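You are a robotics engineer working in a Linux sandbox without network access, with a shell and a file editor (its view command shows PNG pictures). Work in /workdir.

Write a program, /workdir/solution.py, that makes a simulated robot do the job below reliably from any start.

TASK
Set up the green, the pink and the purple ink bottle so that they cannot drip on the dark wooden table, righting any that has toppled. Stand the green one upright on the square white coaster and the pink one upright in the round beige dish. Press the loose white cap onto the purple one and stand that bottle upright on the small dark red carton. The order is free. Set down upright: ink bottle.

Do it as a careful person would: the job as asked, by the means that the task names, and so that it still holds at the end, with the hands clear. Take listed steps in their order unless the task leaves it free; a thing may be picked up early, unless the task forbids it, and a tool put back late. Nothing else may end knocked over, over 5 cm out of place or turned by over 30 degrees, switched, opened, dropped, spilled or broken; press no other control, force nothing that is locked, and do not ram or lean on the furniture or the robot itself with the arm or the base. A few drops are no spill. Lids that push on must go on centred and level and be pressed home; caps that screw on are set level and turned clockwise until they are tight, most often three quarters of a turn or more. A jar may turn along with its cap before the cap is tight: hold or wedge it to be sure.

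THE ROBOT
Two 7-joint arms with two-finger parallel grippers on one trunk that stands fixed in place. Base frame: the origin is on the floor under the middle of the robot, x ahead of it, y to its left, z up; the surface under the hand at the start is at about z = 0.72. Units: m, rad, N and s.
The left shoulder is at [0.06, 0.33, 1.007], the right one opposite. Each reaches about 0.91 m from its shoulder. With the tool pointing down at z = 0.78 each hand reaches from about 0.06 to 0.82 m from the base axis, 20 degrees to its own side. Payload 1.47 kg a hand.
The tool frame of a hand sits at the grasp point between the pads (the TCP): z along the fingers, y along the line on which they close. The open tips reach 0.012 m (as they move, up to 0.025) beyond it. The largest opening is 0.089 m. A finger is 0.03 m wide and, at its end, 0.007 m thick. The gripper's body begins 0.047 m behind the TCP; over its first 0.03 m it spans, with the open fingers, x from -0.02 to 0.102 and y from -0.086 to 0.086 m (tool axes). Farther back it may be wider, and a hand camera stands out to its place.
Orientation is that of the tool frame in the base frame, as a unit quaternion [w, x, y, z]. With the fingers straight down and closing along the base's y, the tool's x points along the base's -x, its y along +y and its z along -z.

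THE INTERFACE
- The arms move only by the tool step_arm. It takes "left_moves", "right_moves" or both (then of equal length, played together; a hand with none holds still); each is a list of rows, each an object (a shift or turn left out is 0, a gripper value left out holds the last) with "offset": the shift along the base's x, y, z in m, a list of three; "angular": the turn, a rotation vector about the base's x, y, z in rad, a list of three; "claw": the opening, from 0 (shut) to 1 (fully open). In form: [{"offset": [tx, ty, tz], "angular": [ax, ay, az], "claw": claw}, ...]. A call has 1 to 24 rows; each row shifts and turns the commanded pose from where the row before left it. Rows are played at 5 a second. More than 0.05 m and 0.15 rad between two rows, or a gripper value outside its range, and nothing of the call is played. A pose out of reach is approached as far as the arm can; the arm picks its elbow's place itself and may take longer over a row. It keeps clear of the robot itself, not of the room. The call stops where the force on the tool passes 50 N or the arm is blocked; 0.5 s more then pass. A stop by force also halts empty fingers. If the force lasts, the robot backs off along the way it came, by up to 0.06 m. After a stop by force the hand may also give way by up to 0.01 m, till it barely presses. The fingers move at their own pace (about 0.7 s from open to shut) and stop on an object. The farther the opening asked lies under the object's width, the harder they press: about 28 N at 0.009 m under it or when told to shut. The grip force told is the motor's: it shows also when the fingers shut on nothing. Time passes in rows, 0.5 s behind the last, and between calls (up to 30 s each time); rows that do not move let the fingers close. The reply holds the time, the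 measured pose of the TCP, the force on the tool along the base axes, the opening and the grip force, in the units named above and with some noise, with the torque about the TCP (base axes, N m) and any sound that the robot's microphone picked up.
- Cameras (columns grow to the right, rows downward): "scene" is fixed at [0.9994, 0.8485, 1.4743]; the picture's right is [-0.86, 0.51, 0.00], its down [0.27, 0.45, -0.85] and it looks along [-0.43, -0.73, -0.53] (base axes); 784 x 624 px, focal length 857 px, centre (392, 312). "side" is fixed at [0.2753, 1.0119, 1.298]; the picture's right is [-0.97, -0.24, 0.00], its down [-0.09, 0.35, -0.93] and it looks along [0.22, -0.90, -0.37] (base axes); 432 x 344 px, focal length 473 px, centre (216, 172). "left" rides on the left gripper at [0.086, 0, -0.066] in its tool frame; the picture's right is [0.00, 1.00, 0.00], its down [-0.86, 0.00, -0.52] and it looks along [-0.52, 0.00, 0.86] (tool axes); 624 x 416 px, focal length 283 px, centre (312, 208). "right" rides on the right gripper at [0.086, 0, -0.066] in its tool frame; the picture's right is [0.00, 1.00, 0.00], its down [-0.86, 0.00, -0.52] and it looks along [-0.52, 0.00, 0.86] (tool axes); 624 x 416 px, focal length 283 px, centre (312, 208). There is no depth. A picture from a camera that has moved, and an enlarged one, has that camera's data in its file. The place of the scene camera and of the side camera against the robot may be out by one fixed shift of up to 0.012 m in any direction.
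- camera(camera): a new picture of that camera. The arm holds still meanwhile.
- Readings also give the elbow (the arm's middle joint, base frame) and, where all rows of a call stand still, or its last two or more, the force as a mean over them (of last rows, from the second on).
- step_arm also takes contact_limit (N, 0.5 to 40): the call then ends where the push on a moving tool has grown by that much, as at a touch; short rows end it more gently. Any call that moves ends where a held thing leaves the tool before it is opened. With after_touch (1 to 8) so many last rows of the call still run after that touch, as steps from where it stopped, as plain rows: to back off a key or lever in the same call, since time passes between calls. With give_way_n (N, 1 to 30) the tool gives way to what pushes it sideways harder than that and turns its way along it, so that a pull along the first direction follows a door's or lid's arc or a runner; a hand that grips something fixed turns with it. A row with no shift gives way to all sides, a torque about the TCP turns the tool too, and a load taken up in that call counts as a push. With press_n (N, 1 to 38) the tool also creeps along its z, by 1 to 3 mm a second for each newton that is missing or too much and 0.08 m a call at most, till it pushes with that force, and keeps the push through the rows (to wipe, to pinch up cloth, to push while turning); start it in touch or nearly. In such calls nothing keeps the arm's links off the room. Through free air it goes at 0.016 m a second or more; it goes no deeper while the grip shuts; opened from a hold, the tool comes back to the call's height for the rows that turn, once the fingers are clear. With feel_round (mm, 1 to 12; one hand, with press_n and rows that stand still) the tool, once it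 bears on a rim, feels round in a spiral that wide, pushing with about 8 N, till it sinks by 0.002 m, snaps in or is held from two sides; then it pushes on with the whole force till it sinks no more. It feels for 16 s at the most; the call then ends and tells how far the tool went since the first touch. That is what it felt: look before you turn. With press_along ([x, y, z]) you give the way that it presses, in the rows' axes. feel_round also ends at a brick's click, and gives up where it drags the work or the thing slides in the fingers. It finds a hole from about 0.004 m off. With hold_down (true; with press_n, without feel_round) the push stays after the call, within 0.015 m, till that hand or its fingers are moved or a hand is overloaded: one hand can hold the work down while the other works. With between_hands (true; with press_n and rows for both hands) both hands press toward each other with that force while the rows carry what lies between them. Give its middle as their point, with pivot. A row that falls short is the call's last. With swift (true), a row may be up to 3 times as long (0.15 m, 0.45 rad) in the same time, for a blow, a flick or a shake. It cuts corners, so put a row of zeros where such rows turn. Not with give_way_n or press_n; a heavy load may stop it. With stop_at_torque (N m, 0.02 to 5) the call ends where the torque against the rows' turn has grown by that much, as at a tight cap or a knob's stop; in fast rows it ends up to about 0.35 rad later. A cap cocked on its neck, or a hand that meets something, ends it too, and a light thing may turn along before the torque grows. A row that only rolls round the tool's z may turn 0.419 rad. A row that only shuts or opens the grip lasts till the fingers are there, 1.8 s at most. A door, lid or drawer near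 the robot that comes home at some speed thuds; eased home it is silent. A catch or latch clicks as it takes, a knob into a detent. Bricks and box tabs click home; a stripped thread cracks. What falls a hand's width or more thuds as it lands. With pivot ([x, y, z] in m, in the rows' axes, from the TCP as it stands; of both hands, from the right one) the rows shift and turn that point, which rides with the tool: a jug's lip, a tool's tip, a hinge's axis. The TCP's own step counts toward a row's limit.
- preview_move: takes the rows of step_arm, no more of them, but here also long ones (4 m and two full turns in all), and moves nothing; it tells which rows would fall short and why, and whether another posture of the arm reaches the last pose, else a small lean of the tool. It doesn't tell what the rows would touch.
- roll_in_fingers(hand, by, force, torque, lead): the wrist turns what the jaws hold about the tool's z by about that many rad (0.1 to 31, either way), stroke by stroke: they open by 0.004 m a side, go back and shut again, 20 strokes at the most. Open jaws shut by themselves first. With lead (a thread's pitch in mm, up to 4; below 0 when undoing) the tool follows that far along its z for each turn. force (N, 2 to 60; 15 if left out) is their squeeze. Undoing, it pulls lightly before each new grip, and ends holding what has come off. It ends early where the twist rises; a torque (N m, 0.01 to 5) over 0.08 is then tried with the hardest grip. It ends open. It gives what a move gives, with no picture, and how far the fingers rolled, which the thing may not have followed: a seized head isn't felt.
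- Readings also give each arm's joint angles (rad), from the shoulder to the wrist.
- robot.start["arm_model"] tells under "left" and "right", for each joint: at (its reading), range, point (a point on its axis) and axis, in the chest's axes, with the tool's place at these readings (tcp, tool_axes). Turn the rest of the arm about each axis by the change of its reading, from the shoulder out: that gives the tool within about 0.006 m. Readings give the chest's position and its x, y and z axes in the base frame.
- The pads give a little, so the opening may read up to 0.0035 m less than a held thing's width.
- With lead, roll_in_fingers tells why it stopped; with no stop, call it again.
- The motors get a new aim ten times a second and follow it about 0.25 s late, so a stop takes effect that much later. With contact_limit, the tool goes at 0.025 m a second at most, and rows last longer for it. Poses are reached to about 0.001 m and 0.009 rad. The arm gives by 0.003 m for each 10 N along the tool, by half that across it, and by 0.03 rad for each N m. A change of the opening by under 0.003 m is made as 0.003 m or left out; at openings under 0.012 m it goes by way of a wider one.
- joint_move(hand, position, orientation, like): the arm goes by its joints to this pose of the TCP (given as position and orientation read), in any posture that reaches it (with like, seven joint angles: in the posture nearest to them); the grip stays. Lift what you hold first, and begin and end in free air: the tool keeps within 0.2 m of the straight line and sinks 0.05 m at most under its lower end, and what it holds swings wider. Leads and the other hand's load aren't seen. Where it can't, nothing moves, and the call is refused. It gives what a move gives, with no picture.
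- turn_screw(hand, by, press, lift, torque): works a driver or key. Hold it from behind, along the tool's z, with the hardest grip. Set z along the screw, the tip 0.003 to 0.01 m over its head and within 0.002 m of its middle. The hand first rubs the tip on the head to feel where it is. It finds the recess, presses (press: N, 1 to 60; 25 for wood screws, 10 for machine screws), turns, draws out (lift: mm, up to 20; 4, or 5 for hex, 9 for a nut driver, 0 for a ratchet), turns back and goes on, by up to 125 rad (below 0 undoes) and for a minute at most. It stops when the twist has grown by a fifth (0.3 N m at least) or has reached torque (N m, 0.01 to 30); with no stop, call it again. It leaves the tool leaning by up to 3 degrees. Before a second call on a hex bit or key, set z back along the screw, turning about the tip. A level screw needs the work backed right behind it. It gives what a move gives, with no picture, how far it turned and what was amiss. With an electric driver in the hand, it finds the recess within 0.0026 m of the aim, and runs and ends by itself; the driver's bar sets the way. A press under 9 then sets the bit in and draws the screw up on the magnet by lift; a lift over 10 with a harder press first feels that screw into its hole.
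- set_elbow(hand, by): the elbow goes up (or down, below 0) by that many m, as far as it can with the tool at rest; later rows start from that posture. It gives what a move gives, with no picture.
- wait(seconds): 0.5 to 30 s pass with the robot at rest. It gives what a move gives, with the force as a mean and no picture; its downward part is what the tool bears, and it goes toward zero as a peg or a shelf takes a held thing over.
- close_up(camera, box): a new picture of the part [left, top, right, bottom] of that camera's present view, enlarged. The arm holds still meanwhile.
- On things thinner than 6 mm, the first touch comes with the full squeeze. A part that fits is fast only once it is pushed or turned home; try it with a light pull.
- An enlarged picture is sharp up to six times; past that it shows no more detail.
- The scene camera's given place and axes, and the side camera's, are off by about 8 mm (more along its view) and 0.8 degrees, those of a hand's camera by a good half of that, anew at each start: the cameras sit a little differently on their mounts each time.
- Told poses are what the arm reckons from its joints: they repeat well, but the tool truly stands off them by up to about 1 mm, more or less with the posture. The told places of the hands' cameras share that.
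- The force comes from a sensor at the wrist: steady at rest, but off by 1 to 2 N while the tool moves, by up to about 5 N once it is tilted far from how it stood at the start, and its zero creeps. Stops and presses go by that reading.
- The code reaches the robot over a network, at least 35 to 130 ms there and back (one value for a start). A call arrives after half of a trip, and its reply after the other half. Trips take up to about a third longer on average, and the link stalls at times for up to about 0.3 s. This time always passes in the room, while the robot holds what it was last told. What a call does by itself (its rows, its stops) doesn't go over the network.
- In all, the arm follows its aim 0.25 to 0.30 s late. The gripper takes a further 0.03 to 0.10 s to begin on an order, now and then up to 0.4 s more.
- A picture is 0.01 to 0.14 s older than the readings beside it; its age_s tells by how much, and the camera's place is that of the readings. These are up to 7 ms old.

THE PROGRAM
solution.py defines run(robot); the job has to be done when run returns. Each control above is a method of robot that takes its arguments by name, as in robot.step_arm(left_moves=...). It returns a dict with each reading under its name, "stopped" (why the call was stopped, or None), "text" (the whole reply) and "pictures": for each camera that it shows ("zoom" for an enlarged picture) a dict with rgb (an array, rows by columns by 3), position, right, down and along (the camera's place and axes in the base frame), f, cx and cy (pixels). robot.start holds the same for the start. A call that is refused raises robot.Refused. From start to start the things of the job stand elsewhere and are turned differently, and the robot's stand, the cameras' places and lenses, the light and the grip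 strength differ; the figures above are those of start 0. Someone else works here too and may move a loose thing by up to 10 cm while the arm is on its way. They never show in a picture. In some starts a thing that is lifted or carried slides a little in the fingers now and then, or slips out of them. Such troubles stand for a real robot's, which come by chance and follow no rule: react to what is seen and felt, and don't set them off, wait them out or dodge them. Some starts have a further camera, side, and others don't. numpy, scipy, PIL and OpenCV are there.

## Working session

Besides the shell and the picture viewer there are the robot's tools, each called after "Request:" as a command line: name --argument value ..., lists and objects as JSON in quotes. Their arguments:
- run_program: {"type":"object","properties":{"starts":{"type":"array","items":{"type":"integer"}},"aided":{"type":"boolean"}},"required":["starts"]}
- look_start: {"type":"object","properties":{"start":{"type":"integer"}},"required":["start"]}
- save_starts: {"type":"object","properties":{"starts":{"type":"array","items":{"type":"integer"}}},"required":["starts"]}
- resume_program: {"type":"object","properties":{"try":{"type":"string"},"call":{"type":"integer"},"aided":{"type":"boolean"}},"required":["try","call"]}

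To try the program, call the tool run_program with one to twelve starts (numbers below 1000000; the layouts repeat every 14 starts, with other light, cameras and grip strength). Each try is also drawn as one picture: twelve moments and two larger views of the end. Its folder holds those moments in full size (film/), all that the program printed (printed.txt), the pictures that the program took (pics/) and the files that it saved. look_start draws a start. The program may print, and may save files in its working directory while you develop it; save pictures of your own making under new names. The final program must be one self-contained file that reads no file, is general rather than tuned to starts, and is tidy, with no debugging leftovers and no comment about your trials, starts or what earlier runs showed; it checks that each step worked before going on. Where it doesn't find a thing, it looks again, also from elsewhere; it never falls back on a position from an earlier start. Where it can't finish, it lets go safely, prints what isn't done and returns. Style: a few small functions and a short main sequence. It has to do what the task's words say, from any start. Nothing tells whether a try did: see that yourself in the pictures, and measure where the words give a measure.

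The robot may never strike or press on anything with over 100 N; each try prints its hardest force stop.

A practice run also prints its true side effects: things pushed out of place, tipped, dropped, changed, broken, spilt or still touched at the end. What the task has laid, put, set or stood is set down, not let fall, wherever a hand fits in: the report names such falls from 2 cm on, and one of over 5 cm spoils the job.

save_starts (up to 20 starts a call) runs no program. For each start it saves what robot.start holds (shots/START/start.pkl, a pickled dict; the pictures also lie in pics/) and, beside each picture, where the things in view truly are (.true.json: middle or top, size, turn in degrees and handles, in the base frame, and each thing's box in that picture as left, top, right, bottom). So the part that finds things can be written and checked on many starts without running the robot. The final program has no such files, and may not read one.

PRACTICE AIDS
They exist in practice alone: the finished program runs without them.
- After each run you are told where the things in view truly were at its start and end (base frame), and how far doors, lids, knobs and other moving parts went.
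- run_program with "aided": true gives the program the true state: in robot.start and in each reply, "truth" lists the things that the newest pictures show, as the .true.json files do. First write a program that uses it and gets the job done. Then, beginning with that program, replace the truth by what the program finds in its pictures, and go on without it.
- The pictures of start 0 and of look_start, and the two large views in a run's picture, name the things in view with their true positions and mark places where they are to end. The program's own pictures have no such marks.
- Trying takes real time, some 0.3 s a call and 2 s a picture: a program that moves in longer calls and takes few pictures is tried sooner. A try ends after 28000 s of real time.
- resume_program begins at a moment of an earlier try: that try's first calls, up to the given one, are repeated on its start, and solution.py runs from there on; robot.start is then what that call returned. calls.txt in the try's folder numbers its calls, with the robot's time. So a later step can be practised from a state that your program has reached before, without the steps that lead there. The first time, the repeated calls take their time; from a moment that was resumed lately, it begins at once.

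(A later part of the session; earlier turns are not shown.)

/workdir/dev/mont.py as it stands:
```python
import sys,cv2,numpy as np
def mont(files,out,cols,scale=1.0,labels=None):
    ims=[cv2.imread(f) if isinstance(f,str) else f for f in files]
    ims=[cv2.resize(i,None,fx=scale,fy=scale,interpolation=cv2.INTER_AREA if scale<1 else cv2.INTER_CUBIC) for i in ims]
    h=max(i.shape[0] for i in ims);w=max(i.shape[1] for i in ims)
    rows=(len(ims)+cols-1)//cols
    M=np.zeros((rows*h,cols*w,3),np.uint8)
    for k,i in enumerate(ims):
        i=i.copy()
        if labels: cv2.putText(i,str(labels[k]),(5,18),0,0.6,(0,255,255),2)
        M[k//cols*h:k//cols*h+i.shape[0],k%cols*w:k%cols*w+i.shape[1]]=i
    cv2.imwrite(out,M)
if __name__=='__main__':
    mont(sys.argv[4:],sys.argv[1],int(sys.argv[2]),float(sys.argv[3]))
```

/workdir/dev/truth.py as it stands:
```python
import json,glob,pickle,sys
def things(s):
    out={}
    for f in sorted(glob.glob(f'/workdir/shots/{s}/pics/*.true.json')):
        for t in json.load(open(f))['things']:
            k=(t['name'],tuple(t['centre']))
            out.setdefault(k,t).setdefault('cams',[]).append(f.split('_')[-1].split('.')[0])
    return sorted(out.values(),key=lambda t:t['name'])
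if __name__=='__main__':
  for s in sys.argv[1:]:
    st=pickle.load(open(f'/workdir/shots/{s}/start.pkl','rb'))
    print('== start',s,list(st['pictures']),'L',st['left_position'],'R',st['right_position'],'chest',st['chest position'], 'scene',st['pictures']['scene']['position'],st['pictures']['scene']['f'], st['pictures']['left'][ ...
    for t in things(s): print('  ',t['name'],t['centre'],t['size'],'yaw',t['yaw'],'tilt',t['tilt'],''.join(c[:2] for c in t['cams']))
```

View /workdir/dev/m0.png

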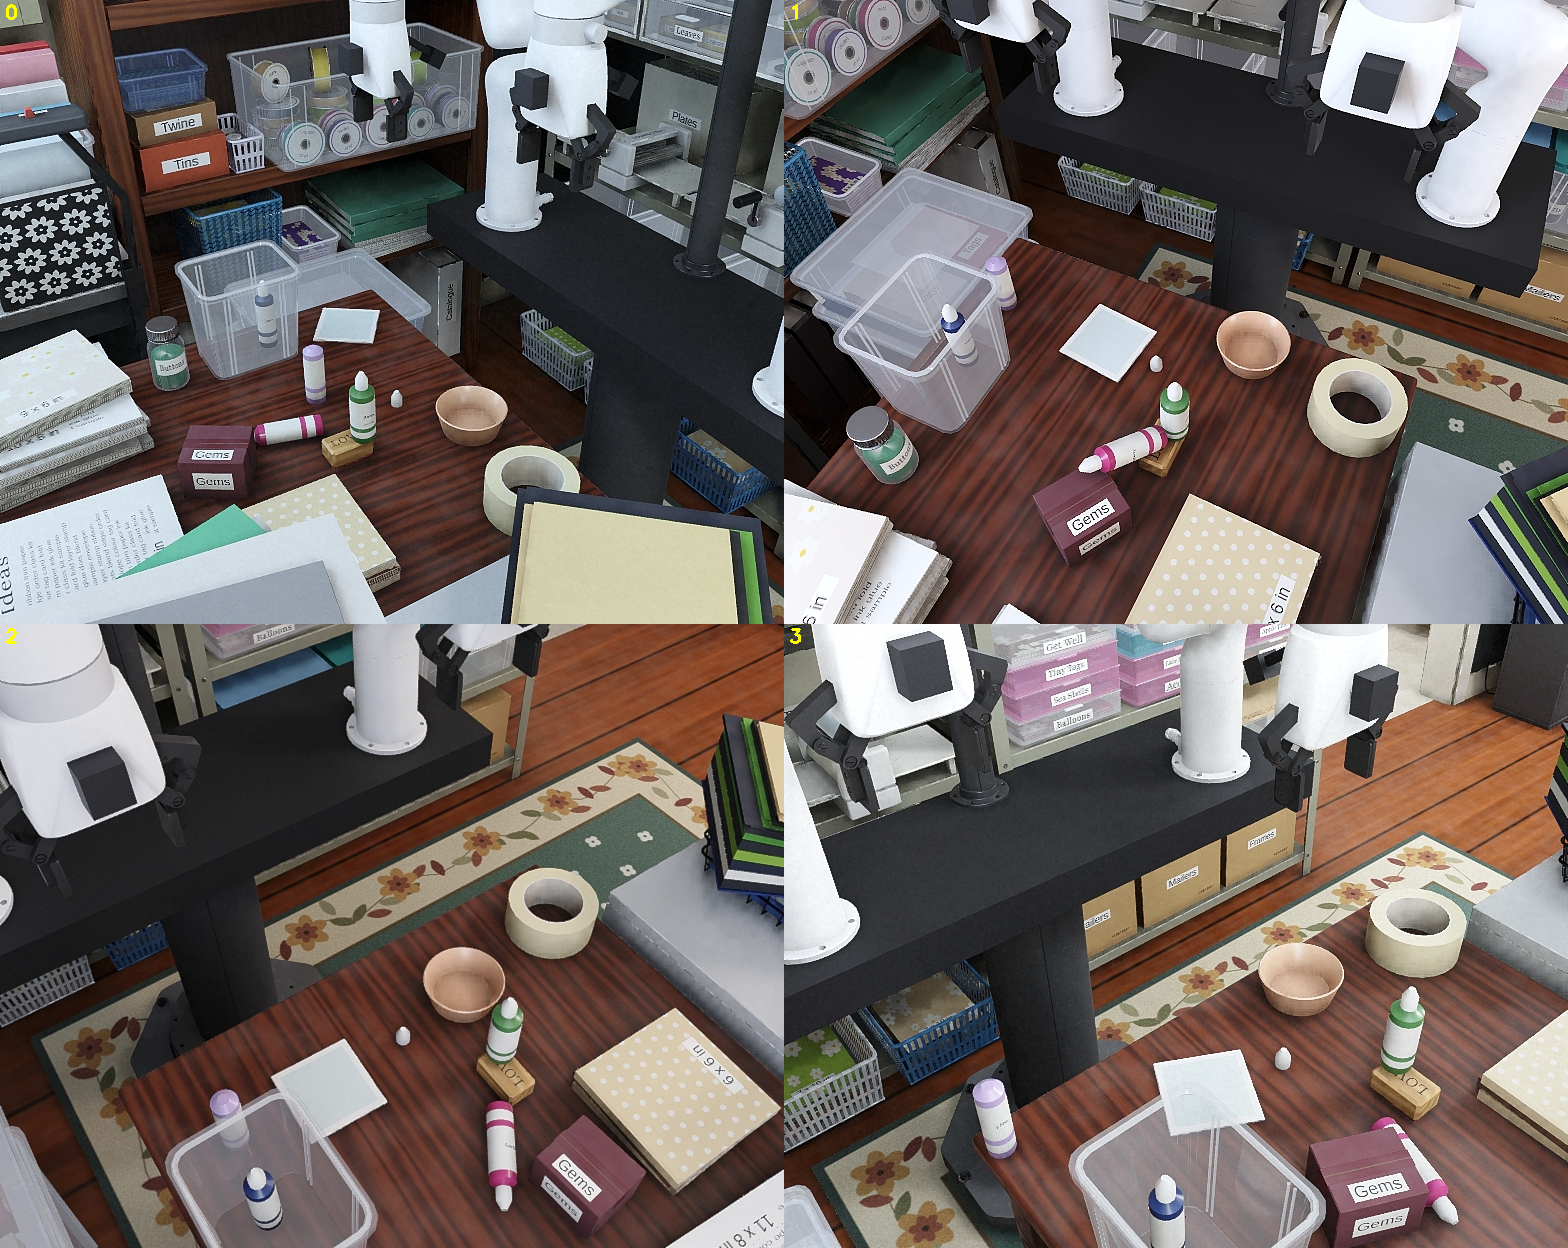

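View /workdir/dev/m1.png

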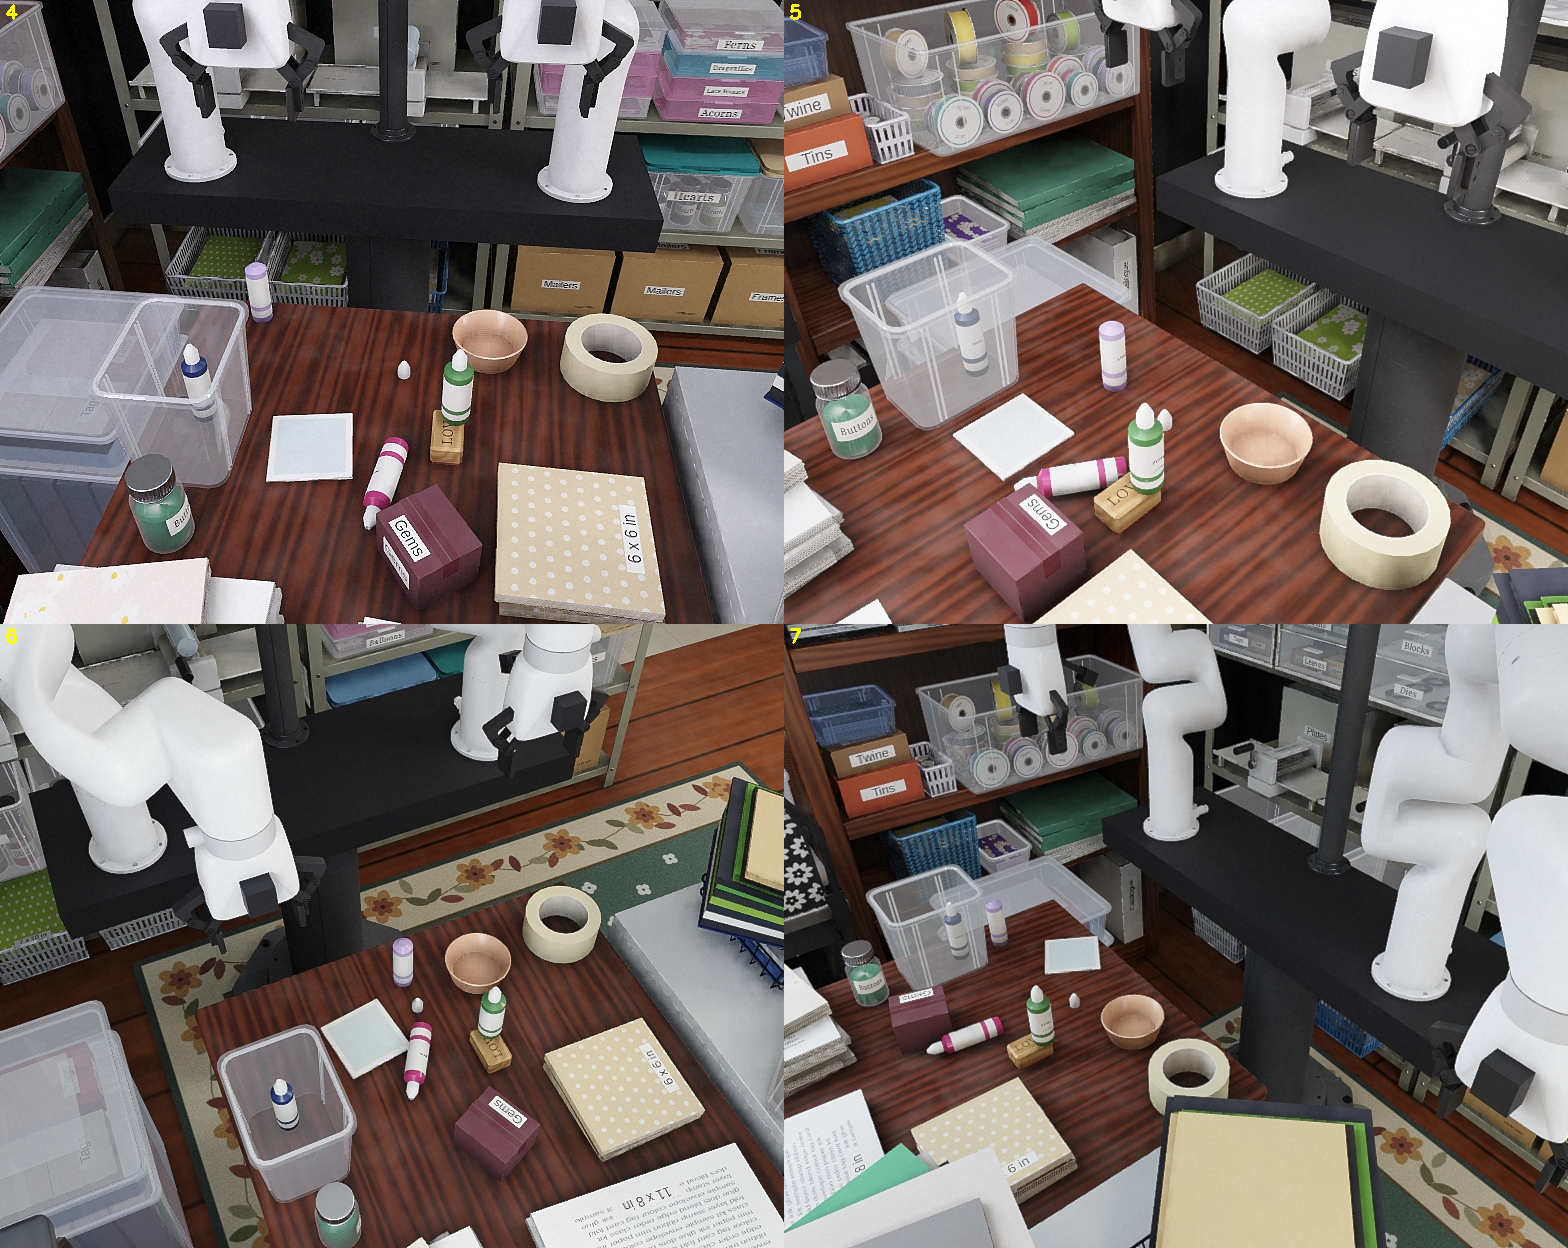

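View /workdir/dev/m2.png

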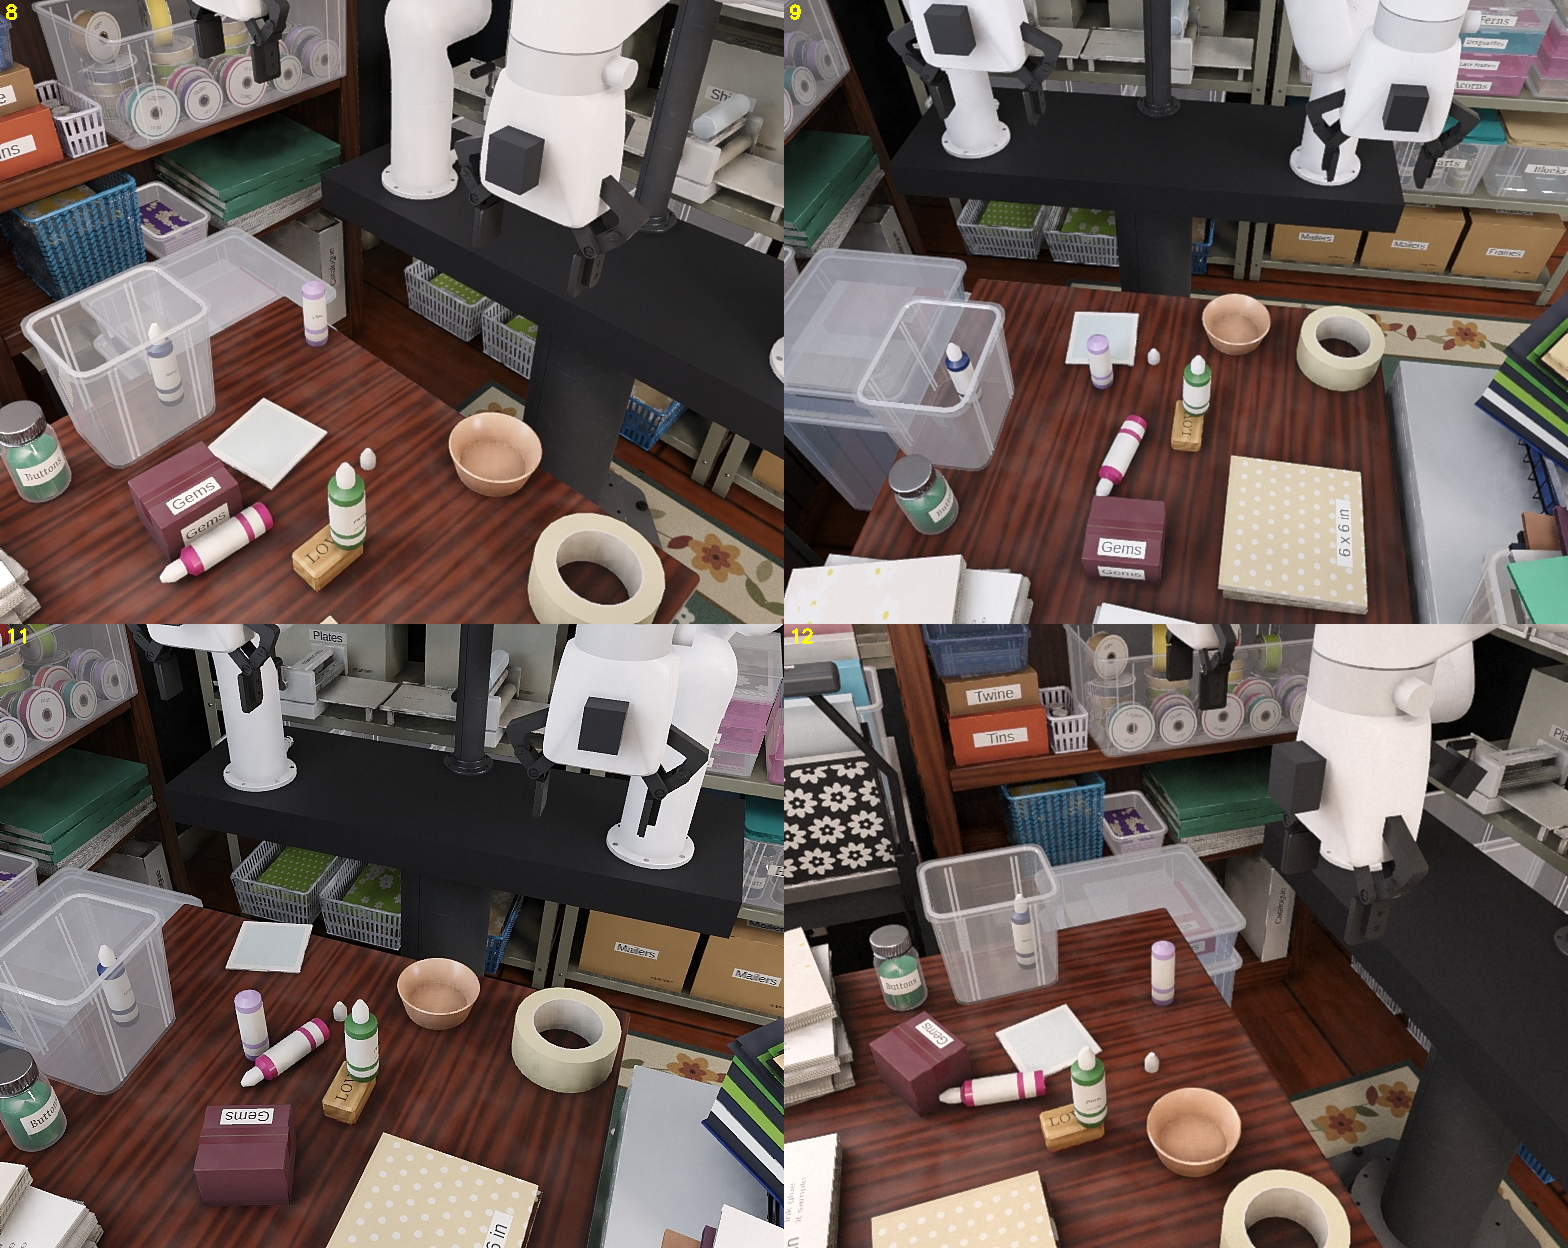

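```bash
cd /workdir; cat > dev/short.py <<'E'
import sys,pickle
sys.path.insert(0,'/workdir/dev')
from truth import things
for s in sys.argv[1:]:
    st=pickle.load(open(f'/workdir/shots/{s}/start.pkl','rb'))
    T=things(s)
    def g(n): return [t for t in T if t['name']==n]
    o=f"{s:>3} {'side' if 'side' in st['pictures'] else '    '} L{st['left_position']} R{st['right_position']} q{st['left_orientation']}\n     "
    for t in g('ink refill'):
        if t['size'][0]>.03: o+=f" G{t['centre']}"
        elif t['tilt']>10: o+=f" Pk{t['centre']}y{t['yaw']:.0f}t{t['tilt']}"
        elif t['centre'][2]<.767: o+=f" Pu{t['centre'][:2]}"
    o+='\n     '
    for t in g('ink refill cap'):
        if t['centre'][2]<.733: o+=f" cap{t['centre'][:2]}t{t['tilt']}"
    for n in ['coaster blank','sorting dish','gems carton','storage box']:
        for t in g(n): o+=f" {n.split()[0]}{t['centre'][:2]}y{t['yaw']:.0f}"
    print(o)
E
python3 dev/short.py 0 1 2 3 4 5 6 7 8 9 11 12 13 14 15 16 17 18 19
python3 -c "
import sys; sys.path.insert(0,'dev')
from mont import mont
S=[0,1,3,5,7,13]
mont([f'shots/{s}/pics/000_{c}.png' for s in S for c in ['right','left']],f'dev/m0.png',3,0.85,[s for s in S for c in 'ab'])
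"
```

```text
  0 side L[0.369, 0.1308, 1.0806] R[0.417, -0.2016, 1.0415] q[0.0, 0.001, 1.0, 0.0]
      G[0.62, 0.097, 0.79] Pk[0.691, 0.017, 0.734]y-106t90 Pu[0.622, -0.04]
      cap[0.53, 0.03]t0 coaster[0.495, -0.184]y-127 sorting[0.471, 0.127]y-170 gems[0.798, 0.045]y148 storage[0.66, -0.2]y180
  1 side L[0.4152, 0.2045, 1.0502] R[0.4155, -0.2042, 1.0321] q[0.0, 0.0, 1.0, -0.002]
      G[0.62, 0.097, 0.79] Pk[0.676, 0.068, 0.78]y-154t67 Pu[0.521, -0.208]
      cap[0.53, 0.03]t0 coaster[0.521, -0.046]y173 sorting[0.46, 0.137]y-121 gems[0.752, 0.049]y148 storage[0.66, -0.2]y180
  2 side L[0.4121, 0.2113, 1.0693] R[0.4248, -0.1833, 1.0617] q[0.001, 0.0, 1.0, 0.0]
      G[0.62, 0.097, 0.79] Pk[0.701, 0.034, 0.734]y-127t90 Pu[0.531, -0.187]
      cap[0.53, 0.03]t0 coaster[0.537, -0.076]y-3 sorting[0.521, 0.124]y-98 gems[0.778, 0.076]y6 storage[0.66, -0.2]y180
  3 side L[0.5085, 0.0828, 0.9916] R[0.3837, -0.259, 1.0686] q[0.0, 0.001, 1.0, 0.0]
      G[0.67, 0.047, 0.79] Pk[0.749, -0.026, 0.734]y-105t90 Pu[0.483, -0.302]
      cap[0.58, -0.02]t0 coaster[0.558, -0.106]y62 sorting[0.514, 0.071]y101 gems[0.746, -0.088]y65
  4 side L[0.408, 0.218, 1.0404] R[0.4522, -0.0988, 1.0404] q[-0.001, -0.002, 1.0, -0.001]
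      G[0.62, 0.147, 0.79] Pk[0.7, 0.076, 0.734]y-100t90 Pu[0.437, -0.127]
      cap[0.53, 0.08]t0 coaster[0.658, -0.015]y9 sorting[0.479, 0.186]y59 gems[0.791, 0.127]y36 storage[0.66, -0.15]y180
  5 side L[0.4402, 0.1416, 1.0413] R[0.4011, -0.2307, 1.0404] q[0.0, 0.001, 1.0, 0.0]
      G[0.67, 0.047, 0.79] Pk[0.701, -0.017, 0.734]y-123t90 Pu[0.572, -0.113]
      cap[0.58, -0.02]t0 coaster[0.708, -0.128]y-179 sorting[0.54, 0.09]y180 gems[0.799, 0.027]y-91 storage[0.71, -0.25]y180
  6 side L[0.4167, 0.2023, 1.0262] R[0.5129, -0.2163, 0.9958] q[0.0, 0.0, 1.0, 0.0]
      G[0.62, 0.047, 0.79] Pk[0.608, -0.055, 0.734]y-122t90 Pu[0.476, -0.019]
      cap[0.53, -0.02]t0 coaster[0.547, -0.108]y-82 sorting[0.509, 0.086]y2 gems[0.759, -0.016]y-156 storage[0.66, -0.25]y180
  7 side L[0.452, 0.6662, 0.9807] R[0.4063, -0.2221, 1.0655] q[0.0, 0.0, 1.0, 0.0]
      G[0.62, 0.097, 0.79] Pk[0.697, 0.007, 0.734]y83t90 Pu[0.551, -0.198]
      coaster[0.467, -0.085]y61 sorting[0.49, 0.14]y180 gems[0.747, -0.055]y-15
  8 side L[0.4416, 0.1397, 1.0042] R[0.4412, -0.252, 1.0665] q[0.001, 0.0, 1.0, 0.0]
      G[0.62, 0.097, 0.79] Pk[0.697, 0.007, 0.734]y85t90 Pu[0.434, -0.163]
      cap[0.53, 0.03]t0 coaster[0.587, -0.071]y-80 sorting[0.44, 0.128]y-103 gems[0.703, -0.043]y175 storage[0.66, -0.2]y180
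  9 side L[0.4638, 0.3239, 1.0168] R[0.4858, -0.0947, 1.0766] q[0.0, 0.0, 1.0, 0.0]
      G[0.62, 0.147, 0.79] Pk[0.684, 0.064, 0.734]y76t90 Pu[0.574, 0.016]
      cap[0.53, 0.08]t0 coaster[0.5, 0.002]y-85 sorting[0.469, 0.19]y-32 gems[0.801, 0.089]y92 storage[0.66, -0.15]y180
 11 side L[0.449, 0.2646, 1.0019] R[0.4414, -0.1388, 1.0575] q[0.0, -0.001, 1.0, 0.0]
      G[0.62, 0.097, 0.79] Pk[0.607, 0.006, 0.734]y67t90 Pu[0.614, -0.035]
      cap[0.53, 0.03]t0 coaster[0.447, -0.107]y106 sorting[0.474, 0.132]y-1 gems[0.751, 0.034]y-68 storage[0.66, -0.2]y180
 12 side L[0.4411, 0.1407, 1.0527] R[0.4026, -0.2299, 1.0863] q[0.0, 0.0, 1.0, 0.0]
      G[0.62, 0.047, 0.79] Pk[0.698, -0.037, 0.734]y81t90 Pu[0.477, -0.126]
      cap[0.53, -0.02]t0 coaster[0.634, -0.099]y-78 sorting[0.526, 0.097]y-46 gems[0.775, -0.089]y-63 storage[0.66, -0.25]y180
 13 side L[0.4008, 0.2296, 1.0577] R[0.4245, -0.1847, 1.0313] q[-0.002, 0.003, 1.0, 0.0]
      G[0.62, 0.147, 0.79] Pk[0.694, 0.039, 0.734]y80t90 Pu[0.44, -0.152]
      cap[0.53, 0.08]t0 coaster[0.476, -0.031]y10 sorting[0.477, 0.172]y-55 gems[0.669, -0.024]y152 storage[0.66, -0.15]y180
 14 side L[0.3657, 0.1403, 1.0826] R[0.4418, -0.1372, 0.9864] q[0.0, -0.001, 1.0, 0.0]
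      G[0.62, 0.097, 0.79] Pk[0.691, 0.017, 0.734]y-106t90 Pu[0.622, -0.04]
      cap[0.53, 0.03]t0 coaster[0.495, -0.184]y-126 sorting[0.471, 0.127]y-170 gems[0.798, 0.045]y148 storage[0.66, -0.2]y180
 15 side L[0.4265, 0.1793, 1.0507] R[0.4235, -0.1869, 1.0588] q[0.0, 0.001, 1.0, 0.0]
      G[0.62, 0.097, 0.79] Pk[0.676, 0.068, 0.78]y-154t67 Pu[0.521, -0.208]
      cap[0.53, 0.03]t0 coaster[0.521, -0.046]y173 sorting[0.46, 0.137]y-121 gems[0.752, 0.049]y148 storage[0.66, -0.2]y180
 16 side L[0.42, 0.1951, 1.0581] R[0.4662, -0.2226, 0.9924] q[0.001, 0.001, 1.0, 0.0]
      G[0.62, 0.097, 0.79] Pk[0.701, 0.034, 0.734]y-127t90 Pu[0.531, -0.187]
      cap[0.53, 0.03]t0 coaster[0.537, -0.076]y-3 sorting[0.521, 0.124]y-98 gems[0.778, 0.076]y6 storage[0.66, -0.2]y180
 17 side L[0.4834, 0.6253, 0.9929] R[0.4118, -0.2114, 1.0712] q[0.0, 0.0, 1.0, 0.0]
      G[0.67, 0.047, 0.79] Pk[0.749, -0.026, 0.734]y-105t90 Pu[0.483, -0.302]
      coaster[0.558, -0.106]y62 sorting[0.514, 0.071]y101 gems[0.746, -0.088]y65
 18 side L[0.3872, 0.2533, 1.071] R[0.4278, -0.1765, 1.0657] q[-0.001, 0.002, 1.0, 0.001]
      G[0.62, 0.147, 0.79] Pk[0.7, 0.076, 0.734]y-100t90 Pu[0.437, -0.127]
      cap[0.53, 0.08]t0 coaster[0.658, -0.016]y9 sorting[0.479, 0.186]y59 gems[0.791, 0.127]y36 storage[0.66, -0.15]y180
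 19 side L[0.452, 0.197, 1.0004] R[0.5754, -0.2605, 1.001] q[0.001, 0.0, 1.0, 0.001]
      G[0.67, 0.047, 0.79] Pk[0.701, -0.017, 0.734]y-123t90 Pu[0.572, -0.113]
      cap[0.58, -0.02]t0 coaster[0.708, -0.128]y-179 sorting[0.54, 0.09]y180 gems[0.799, 0.027]y-91 storage[0.71, -0.25]y180
```

View /workdir/dev/m0.png

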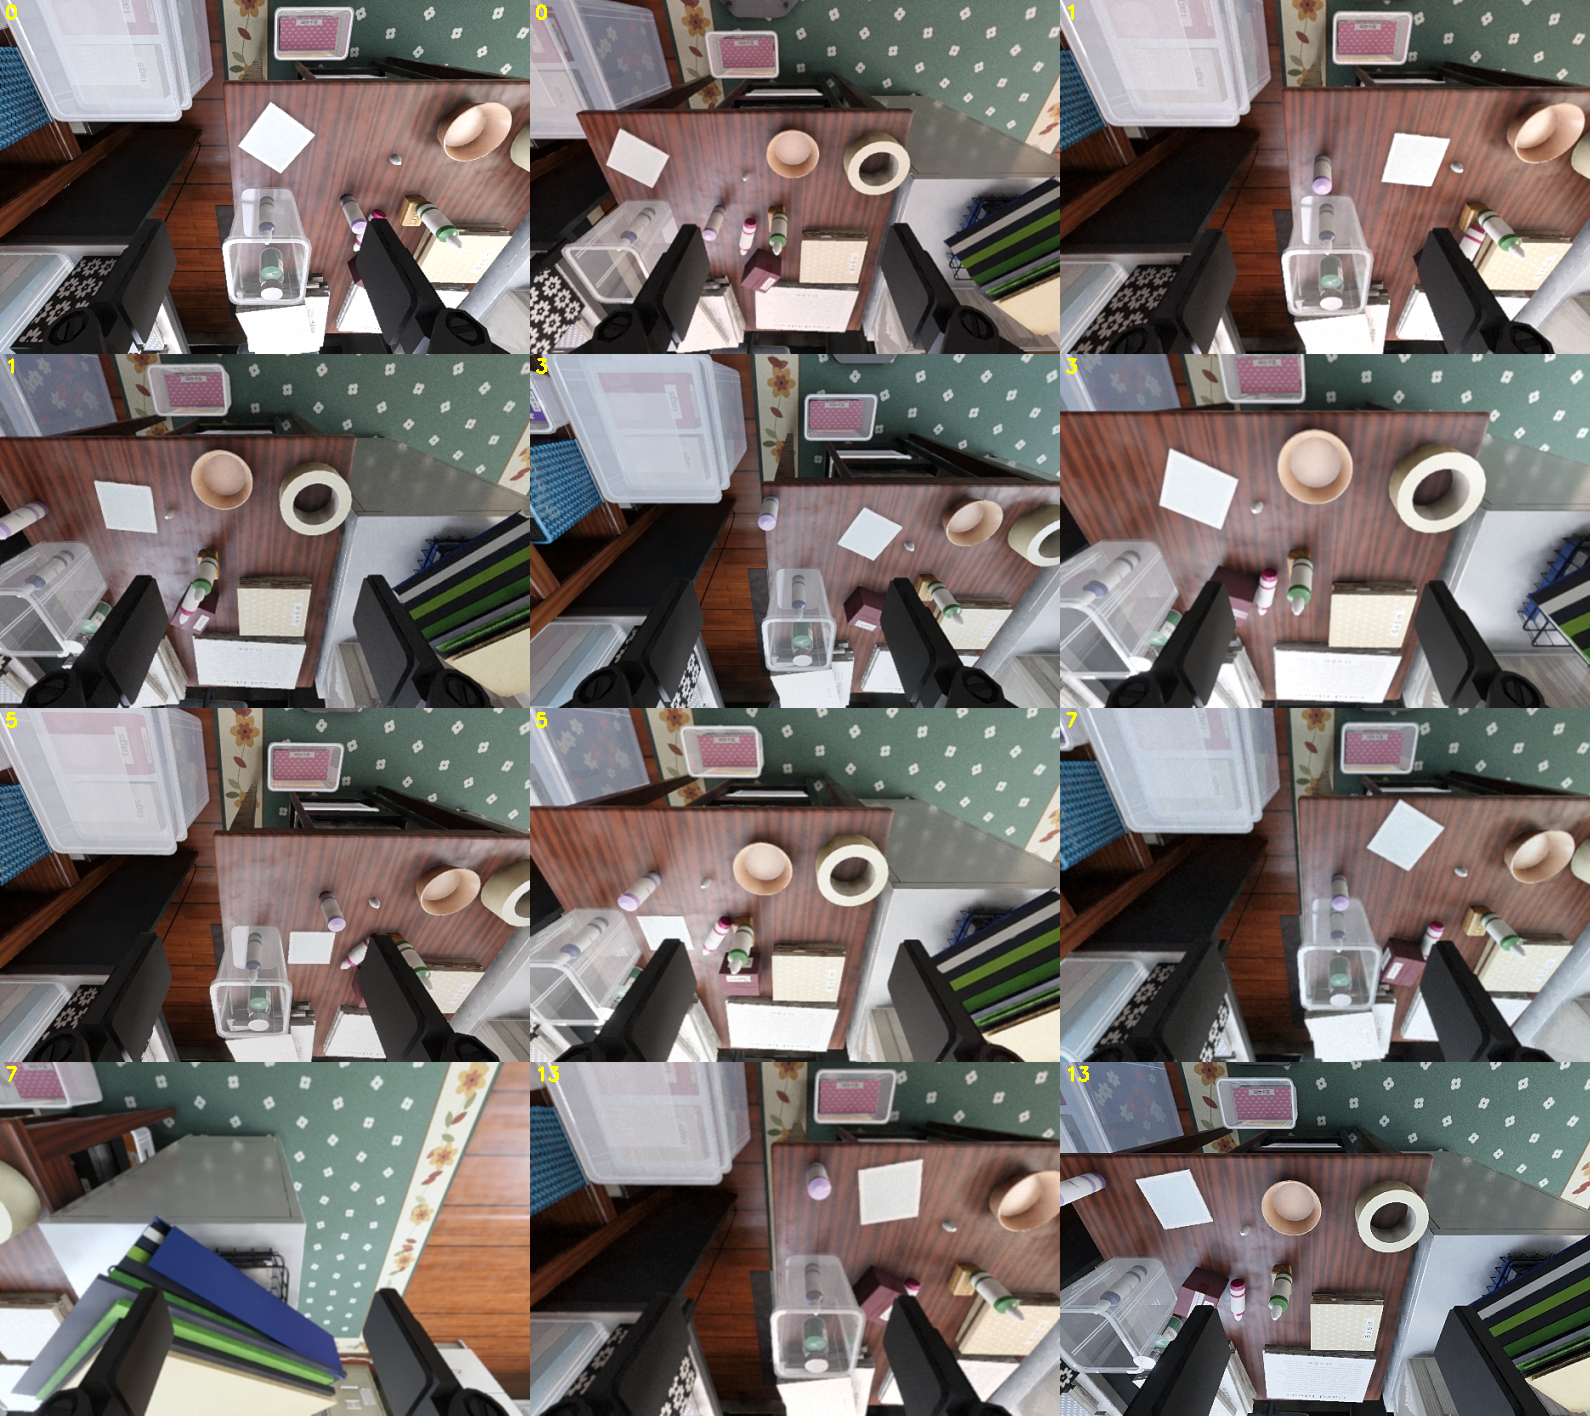

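```bash
cd /workdir; cat > dev/base.py <<'E'
import os, pickle, time
import numpy as np, cv2
from scipy.spatial.transform import Rotation as Rot
def pose(r,h):
    w,x,y,z=r[h+'_orientation']; return np.array(r[h+'_position']),Rot.from_quat([x,y,z,w]).as_matrix()
def quat(R):
    x,y,z,w=Rot.from_matrix(R).as_quat(); return [w,x,y,z]
def tool(yaw,lean,side=1):
    "yaw: heading of lean (deg); side=1 camera forward/top"
    R=Rot.from_euler('ZY',[yaw,-lean],degrees=True).as_matrix()
    return R@np.diag([side,-side,-1.])
class B:
    def __init__(s,robot): s.r=robot; s.last=robot.start; s.n=0
    def do(s,name,**k):
        t=time.time(); r=getattr(s.r,name)(**k); s.dt=time.time()-t
        if 'left_position' in r: s.last=r
        return r
    def move(s,h,p,R=None,claw=None,step=.04,**k):
        p0,R0=pose(s.last,h); R=R0 if R is None else R
        d=np.array(p)-p0; w=Rot.from_matrix(R@R0.T).as_rotvec()
        n=int(max(1,np.ceil(np.linalg.norm(d)/step),np.ceil(np.linalg.norm(w)/.14)))
        row={'offset':(d/n).tolist(),'angular':(w/n).tolist()}
        if claw is not None: row['claw']=claw
        while n>0:
            r=s.do('step_arm',**{h+'_moves':[row]*min(n,24)},**k); n-=24
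            if r['stopped']: break
        p1,R1=pose(r,h)
        print('move',h,np.round(p,3),'err',np.round((p1-p)*1000,1),round(np.degrees(Rot.from_matrix(R@R1.T).magnitude()),1),r['stopped'],'q',r[h+'_joint angles'],'F',r[h+'_ft_force'],'w',r[h+'_gripper_width'],'t',r['clock'],'dt %.1f'%s.dt,list(r['pictures']))
        return r
    def jmove(s,h,p,R,like=None):
        k={} if like is None else {'like':like}
        try: r=s.do('joint_move',hand=h,position=list(map(float,p)),orientation=quat(R),**k)
        except s.r.Refused as e: print('refused',e); return None
        p1,R1=pose(r,h)
        print('jmove',h,np.round(p,3),'err',np.round((p1-p)*1000,1),r['stopped'],'q',r[h+'_joint angles'],'t',r['clock'],'dt %.1f'%s.dt); return r
    def claw(s,h,w):
        r=s.do('step_arm',**{h+'_moves':[{'claw':float(w/.089)}]})
        print('claw',h,w,'->',r[h+'_gripper_width'],r[h+'_grip_force'],r['stopped']); return r
    def keep(s,p,tag):
        s.n+=1; p=dict(p); p['read']={k:v for k,v in s.last.items() if k not in('pictures','text')}
        pickle.dump(p,open(f'v{s.n:03d}_{tag}.pkl','wb')); return p
    def pic(s,c,tag=''):
        r=s.do('camera',camera=c); print('pic',c,'dt %.1f'%s.dt); return s.keep(r['pictures'][c],c+tag)
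    def zoom(s,c,box,tag=''):
        r=s.do('close_up',camera=c,box=[int(b) for b in box]); p=r['pictures']['zoom']; print('zoom',box,p['rgb'].shape,p['f'],p['cx'],p['cy'],'dt %.1f'%s.dt); return s.keep(p,'zoom'+c+tag)
    def zoomat(s,c,pic,P,rad,tag=''):
        d=np.array(P)-pic['position']; z=d@pic['along']; u=pic['cx']+pic['f']*d@pic['right']/z; v=pic['cy']+pic['f']*d@pic['down']/z; k=rad*pic['f']/z
        H,W=pic['rgb'].shape[:2]
        return s.zoom(c,[max(0,u-k),max(0,v-k),min(W,u+k),min(H,v+k)],tag)
def truth(r):
    T=r['truth']; T=T['things'] if isinstance(T,dict) else T; o={}
    for t in T:
        n=t['name']
        if n=='ink refill':
            if t['size'][0]>.03: o['green']=t
            elif t['tilt']>10: o['pink']=t
            elif t['centre'][2]<.767: o['purple']=t
        elif n=='ink refill cap':
            if t['centre'][2]<.733: o['cap']=t
        else: o[n.split()[0]]=t
    return o
E
cat > dev/e1.py <<'E'
def run(robot):
    b=B(robot); print(os.getcwd(),os.listdir('.'),os.path.exists('/workdir/dev'))
    print(str(robot.start['truth'])[:600]); T=truth(robot.start)
    pu=np.array(T['purple']['centre']); cap=np.array(T['cap']['centre'])
    b.move('left',[.38,.33,1.08])
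    print(b.last['text'])
    R=tool(30,35)
    r=b.do('preview_move',right_moves=[{'offset':[.1,0,0],'angular':[0,0,-2.6]},{'offset':[.4,0,0]}]); print({k:v for k,v in r.items() if k!='pictures'})
    r=b.jmove('right',[.5,-.1,1.0],R); print(r['text'])
    b.pic('right')
    b.move('right',pu+[-.02,-.01,.11],R)
    p=b.pic('right'); b.zoomat('right',p,pu+[0,0,.04],.03)
    s=b.pic('scene'); b.zoomat('scene',s,pu+[0,0,.0],.06); b.zoomat('scene',s,cap,.03)
    b.zoomat('scene',s,T['green']['centre'],.07); b.zoomat('scene',s,T['pink']['centre'],.07)
    b.move('right',[.5,-.05,.98],tool(60,0))
    for w in (.089,.04,0.):
        b.claw('right',w); b.pic('right'); s=b.pic('scene'); b.zoomat('scene',s,[.5,-.05,1.05],.12)
E
cat dev/base.py dev/e1.py > solution.py
```

```text
(no output)
```

Request:
run_program --starts '[0]' --aided true

```text
start 0: the program ran to its end; ended at 13 s after 25 calls; force stops 0; side effects: none; picture: runs/002_start0/film.png
truly, at the start (base frame, m): ink refill middle [0.62, 0.097, 0.79], turned -180.0 degrees; coaster blank middle [0.495, -0.184, 0.722], turned -127.0 degrees; ink refill middle [0.691, 0.017, 0.734], turned -106.0 degrees; sorting dish middle [0.471, 0.127, 0.738], turned -170.0 degrees; ink refill middle [0.622, -0.04, 0.765], turned 27.0 degrees; gems carton middle [0.798, 0.045, 0.75], turned 148.0 degrees; ink refill cap middle [0.625, -0.2, 0.825], turned 180.0 degrees; ink refill middle [0.625, -0.2, 0.769], turned 180.0 degrees; ink refill cap middle [0.62, 0.097, 0.841], turned -180.0 degrees; storage box middle [0.66, -0.2, 0.795], turned 180.0 degrees; packing tape middle [0.495, 0.285, 0.744], turned 180.0 degrees; ink refill cap middle [0.53, 0.03, 0.731], turned 180.0 degrees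; lid middle [0.785, -0.19, 0.814], turned 180.0 degrees; rubber stamp middle [0.64, 0.09, 0.735], turned 180.0 degrees
truly, at the end (base frame, m): ink refill middle [0.62, 0.097, 0.79], turned -180.0 degrees; coaster blank middle [0.495, -0.184, 0.722], turned -127.0 degrees; ink refill middle [0.691, 0.017, 0.734], turned -106.0 degrees; sorting dish middle [0.471, 0.127, 0.738], turned -170.0 degrees; ink refill middle [0.622, -0.04, 0.765], turned 27.0 degrees; gems carton middle [0.798, 0.045, 0.75], turned 148.0 degrees; ink refill cap middle [0.62, 0.097, 0.841], turned -180.0 degrees; ink refill cap middle [0.625, -0.2, 0.825], turned 180.0 degrees; ink refill cap middle [0.53, 0.03, 0.731], turned 180.0 degrees; ink refill middle [0.625, -0.2, 0.769], turned 180.0 degrees; storage box middle [0.66, -0.2, 0.795], turned 180.0 degrees; rubber stamp middle [0.64, 0.09, 0.735], turned 180.0 degrees; ink refill cap middle [0.745, 0.001, 0.734], turned -106.0 degrees; packing tape middle [0.495, 0.285, 0.744], turned 180.0 degrees; lid middle [0.785, -0.19, 0.814], turned 180.0 degrees; button jar middle [0.785, -0.19, 0.769], turned 180.0 degrees

left_grip_force: 0.1
left_joint angles: [0.874, -0.698, -0.593, 2.196, -0.368, 1.555, -2.74]
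left_elbow: [-0.017, 0.468, 1.259]
right_position: [0.4999, -0.1, 0.9993]
right_orientation: [-0.08, 0.921, 0.248, 0.289]
right_ft_force: [-0.1, 0.0, 0.9]
right_moment: [-0.04, 0.06, 0.01]
right_gripper_width: 0.0888
right_grip_force: 0.0
right_joint angles: [-0.223, -0.34, 0.709, 2.452, 0.611, 0.393, -0.504]
right_elbow: [0.0091, -0.2829, 1.297]
chest position: [0.0002, 0.0001, 1.0072]
chest axes: [[1.0, 0.0, 0.0], [0.0, 1.0, 0.0], [0.0, 0.0, 1.0]]
pic right dt 0.9
move right [ 0.602 -0.05   0.875] err [ 0.5 -0.8  0.3] 0.5 None q [0.016, 0.37, 0.389, 2.145, -0.698, 0.061, 0.503] F [-0.1, -0.3, 0.8] w 0.0888 t 7.2 dt 2.0 []
pic right dt 0.6
zoom [np.float64(263.8589504259045), np.float64(195.49045926301977), np.float64(361.6936868410032), np.float64(293.32519567811846)] (416, 624, 3) 1201.1 312.0 55.2 dt 0.4
pic scene dt 0.9
zoom [np.float64(255.60823433713068), np.float64(340.0037653709951), np.float64(342.280677818548), np.float64(426.6762088524124)] (624, 784, 3) 6219.8 1070.4 -203.2 dt 0.8
zoom [np.float64(360.39971315460224), np.float64(387.1619041359563), np.float64(403.49439241295016), np.float64(430.25658339430424)] (624, 784, 3) 12439.6 544.4 -1088.4 dt 0.8
zoom [np.float64(290.507142069974), np.float64(367.10117332610554), np.float64(402.2074537302996), np.float64(478.80148498643115)] (624, 784, 3) 4818.9 650.6 -309.2 dt 0.8
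zoom [np.float64(218.4552944893357), np.float64(387.3746908203317), np.float64(324.5106048328834), np.float64(493.4300011638794)] (624, 784, 3) 5046.2 1104.3 -441.5 dt 0.8
move right [ 0.5  -0.05  0.98] err [-1.1  0.5  0.5] 0.3 None q [-0.326, 0.271, 0.997, 1.805, -0.243, 1.192, -0.305] F [0.3, -0.1, -0.1] w 0.0888 t 9.5 dt 2.2 []
claw right 0.089 -> 0.0888 0.1 None
pic right dt 0.6
pic scene dt 0.9
zoom [np.float64(275.54066280226647), np.float64(76.93584649589714), np.float64(463.1003042574619), np.float64(264.4954879510926)] (624, 784, 3) 2845.2 468.3 783.3 dt 1.1
claw right 0.04 -> 0.04 0.0 None
pic right dt 0.5
pic scene dt 0.9
zoom [np.float64(275.54066280226647), np.float64(76.93584649589714), np.float64(463.1003042574619), np.float64(264.4954879510926)] (624, 784, 3) 2845.2 468.3 783.3 dt 0.9
claw right 0.0 -> 0.0 22.6 None
pic right dt 0.6
pic scene dt 0.9
zoom [np.float64(275.54066280226647), np.float64(76.93584649589714), np.float64(463.1003042574619), np.float64(264.4954879510926)] (624, 784, 3) 2845.2 468.3 783.3 dt 0.9
```

```bash
cd /workdir; ls -R runs/002_start0 | head -70; head -c 3500 runs/002_start0/printed.txt; cat runs/002_start0/calls.txt | head -8
```

```text
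runs/002_start0:
calls.txt
film
film.png
pics
printed.txt
solution.py
v001_right.pkl
v002_right.pkl
v003_zoomright.pkl
v004_scene.pkl
v005_zoomscene.pkl
v006_zoomscene.pkl
v007_zoomscene.pkl
v008_zoomscene.pkl
v009_right.pkl
v010_scene.pkl
v011_zoomscene.pkl
v012_right.pkl
v013_scene.pkl
v014_zoomscene.pkl
v015_right.pkl
v016_scene.pkl
v017_zoomscene.pkl

runs/002_start0/film:
00_0s.png
01_5s.png
02_5s.png
03_7s.png
04_7s.png
05_10s.png
06_10s.png
07_12s.png
08_12s.png
09_13s.png
10_13s.png
11_13s.png

runs/002_start0/pics:
000_left.json
000_left.png
000_right.json
000_right.png
000_scene.json
000_scene.png
000_side.json
000_side.png
005_right.json
005_right.png
007_right.json
007_right.png
008_zoom.json
008_zoom.png
009_scene.json
009_scene.png
010_zoom.json
010_zoom.png
011_zoom.json
011_zoom.png
012_zoom.json
012_zoom.png
013_zoom.json
013_zoom.png
016_right.json
016_right.png
017_scene.json
017_scene.png
018_zoom.json
018_zoom.png
/workdir/runs/002_start0 ['.link', 'solution.py', 'printed.txt', 'pics'] True
[{'name': 'ink refill', 'centre': [0.62, 0.097, 0.79], 'size': [0.031, 0.031, 0.08], 'yaw': -180.0, 'tilt': 0, 'foot_top_z': [0.75, 0.83]}, {'name': 'coaster blank', 'centre': [0.495, -0.184, 0.722], 'size': [0.095, 0.095, 0.004], 'yaw': -127.0, 'tilt': 0, 'foot_top_z': [0.72, 0.724]}, {'name': 'ink refill', 'centre': [0.691, 0.017, 0.734], 'size': [0.027, 0.027, 0.09], 'yaw': -106.0, 'tilt': 90, 'foot_top_z': [0.715, 0.752]}, {'name': 'sorting dish', 'centre': [0.471, 0.127, 0.738], 'size': [0.096, 0.094, 0.036], 'yaw': -170.0, 'tilt': 0, 'foot_top_z': [0.72, 0.756]}, {'name': 'ink refill', '
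move left [0.38 0.33 1.08] err [ 0.2 -0.7 -0.1] 0.0 None q [0.874, -0.698, -0.593, 2.194, -0.368, 1.555, -2.74] F [0.0, 0.1, -0.1] w 0.0888 t 2.4 dt 2.5 []
clock: 2.4
left_position: [0.3802, 0.3293, 1.0799]
left_orientation: [0.0, 0.001, 1.0, 0.0]
left_ft_force: [0.0, 0.1, -0.1]
left_moment: [-0.02, -0.01, 0.01]
left_gripper_width: 0.0888
left_grip_force: 0.0
left_joint angles: [0.874, -0.698, -0.593, 2.194, -0.368, 1.555, -2.74]
left_elbow: [-0.017, 0.468, 1.259]
right_position: [0.417, -0.2016, 1.0415]
right_orientation: [0.001, 0.001, 1.0, 0.0]
right_ft_force: [0.1, -0.1, -0.1]
right_moment: [0.02, 0.03, 0.01]
right_gripper_width: 0.0888
right_grip_force: 0.0
right_joint angles: [1.408, -0.564, -0.836, 2.149, -0.414, 1.407, -2.412]
right_elbow: [0.0778, -0.4609, 1.2739]
left joints allow a turn about the tool's z of: [1.396, -6.283]
chest position: [0.0002, 0.0001, 1.0072]
chest axes: [[1.0, 0.0, 0.0], [0.0, 1.0, 0.0], [0.0, 0.0, 1.0]]
{'stopped': None, 'text': 'right hand would fall short: row 2 (row 2: the arm is stretched; short by 0.21 m and 0.0 rad; no clear posture reaches the last pose from here)', 'right hand would fall short': 'row 2 (row 2: the arm is stretched; short by 0.21 m and 0.0 rad; no clear posture reaches the last pose from here)', 'truth': [{'name': 'ink refill', 'centre': [0.62, 0.097, 0.79], 'size': [0.031, 0.031, 0.08], 'yaw': -180.0, 'tilt': 0, 'foot_top_z': [0.75, 0.83]}, {'name': 'coaster blank', 'centre': [0.495, -0.184, 0.722], 'size': [0.095, 0.095, 0.004], 'yaw': -127.0, 'tilt': 0, 'foot_top_z': [0.72, 0.724]}, {'name': 'ink refill', 'centre': [0.691, 0.017, 0.734], 'size': [0.027, 0.027, 0.09], 'yaw': -106.0, 'tilt': 90, 'foot_top_z': [0.715, 0.752]}, {'name': 'sorting dish', 'centre': [0.471, 0.127, 0.738], 'size': [0.096, 0.094, 0.036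], 'yaw': -170.0, 'tilt': 0, 'foot_top_z': [0.72, 0.756]}, {'name': 'ink refill', 'centre': [0.622, -0.04, 0.765], 'size': [0.027, 0.027, 0.09], 'yaw': 27.0, 'tilt': 0, 'foot_top_z': [0.72, 0.81]}, {'name': 'gems carton', 'centre': [0.798, 0.045, 0.75], 'size': [0.08, 0.07, 0.06], 'yaw': 148.0, 'tilt': 0, 'foot_top_z': [0.72, 0.78]}, {'name': 'ink refill cap', 'centre': [0.625, -0.2, 0.825], 'size': [0.015, 0.015, 0.022], 'yaw': 180.0, 'tilt': 0, 'foot_top_z': [0.814, 0.836]}, {'name': 'ink refill', 'centre': [0.625, -0.2, 0.769], 'size': [0.027, 0.027, 0.09], 'yaw': 180.0, 'tilt': 0, 'foot_top_z': [0.724, 0.814]}, {'name': 'storage box', 'centre': [0.66, -0.2, 0.795], 'size': [0.15, 0.12, 0.15], 'yaw': 180.0, 'tilt': 0, 'foot_top_z': [0.72, 0.87]}, {'name': 'packing tape', 'centre': [0.495, 0.285, 0.744], 'size': [0.112, 0.112, 0.048], 'yaw': 180.0, 'tilt': 0, 'foot_top_z': [0.72, 0.768]}, {'name': 'ink refill cap', 'centre': [0.53, 0.03, 0.731], 'size': [0.015, 0.015, 0.022], 'yaw': 180.0, 'tilt': 0, 'f1 2.4 s step_arm
2 2.4 s preview_move
3 5.3 s joint_move
4 5.4 s camera
5 7.2 s step_arm
6 7.3 s camera
7 7.3 s close_up
8 7.4 s camera
```

```bash
cd /workdir; P=runs/002_start0/pics; python3 dev/mont.py dev/m0.png 3 0.68 $P/005_right.png $P/007_right.png $P/008_zoom.png $P/010_zoom.png $P/011_zoom.png $P/012_zoom.png $P/013_zoom.png $P/018_zoom.png $P/022_zoom.png $P/026_zoom.png $P/020_right.png $P/024_right.png; ls $P | tail -20 | tr '\n' ' '
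```

```text
013_zoom.json 013_zoom.png 016_right.json 016_right.png 017_scene.json 017_scene.png 018_zoom.json 018_zoom.png 020_right.json 020_right.png 021_scene.json 021_scene.png 022_zoom.json 022_zoom.png 024_right.json 024_right.png 025_scene.json 025_scene.png 026_zoom.json 026_zoom.png 
```

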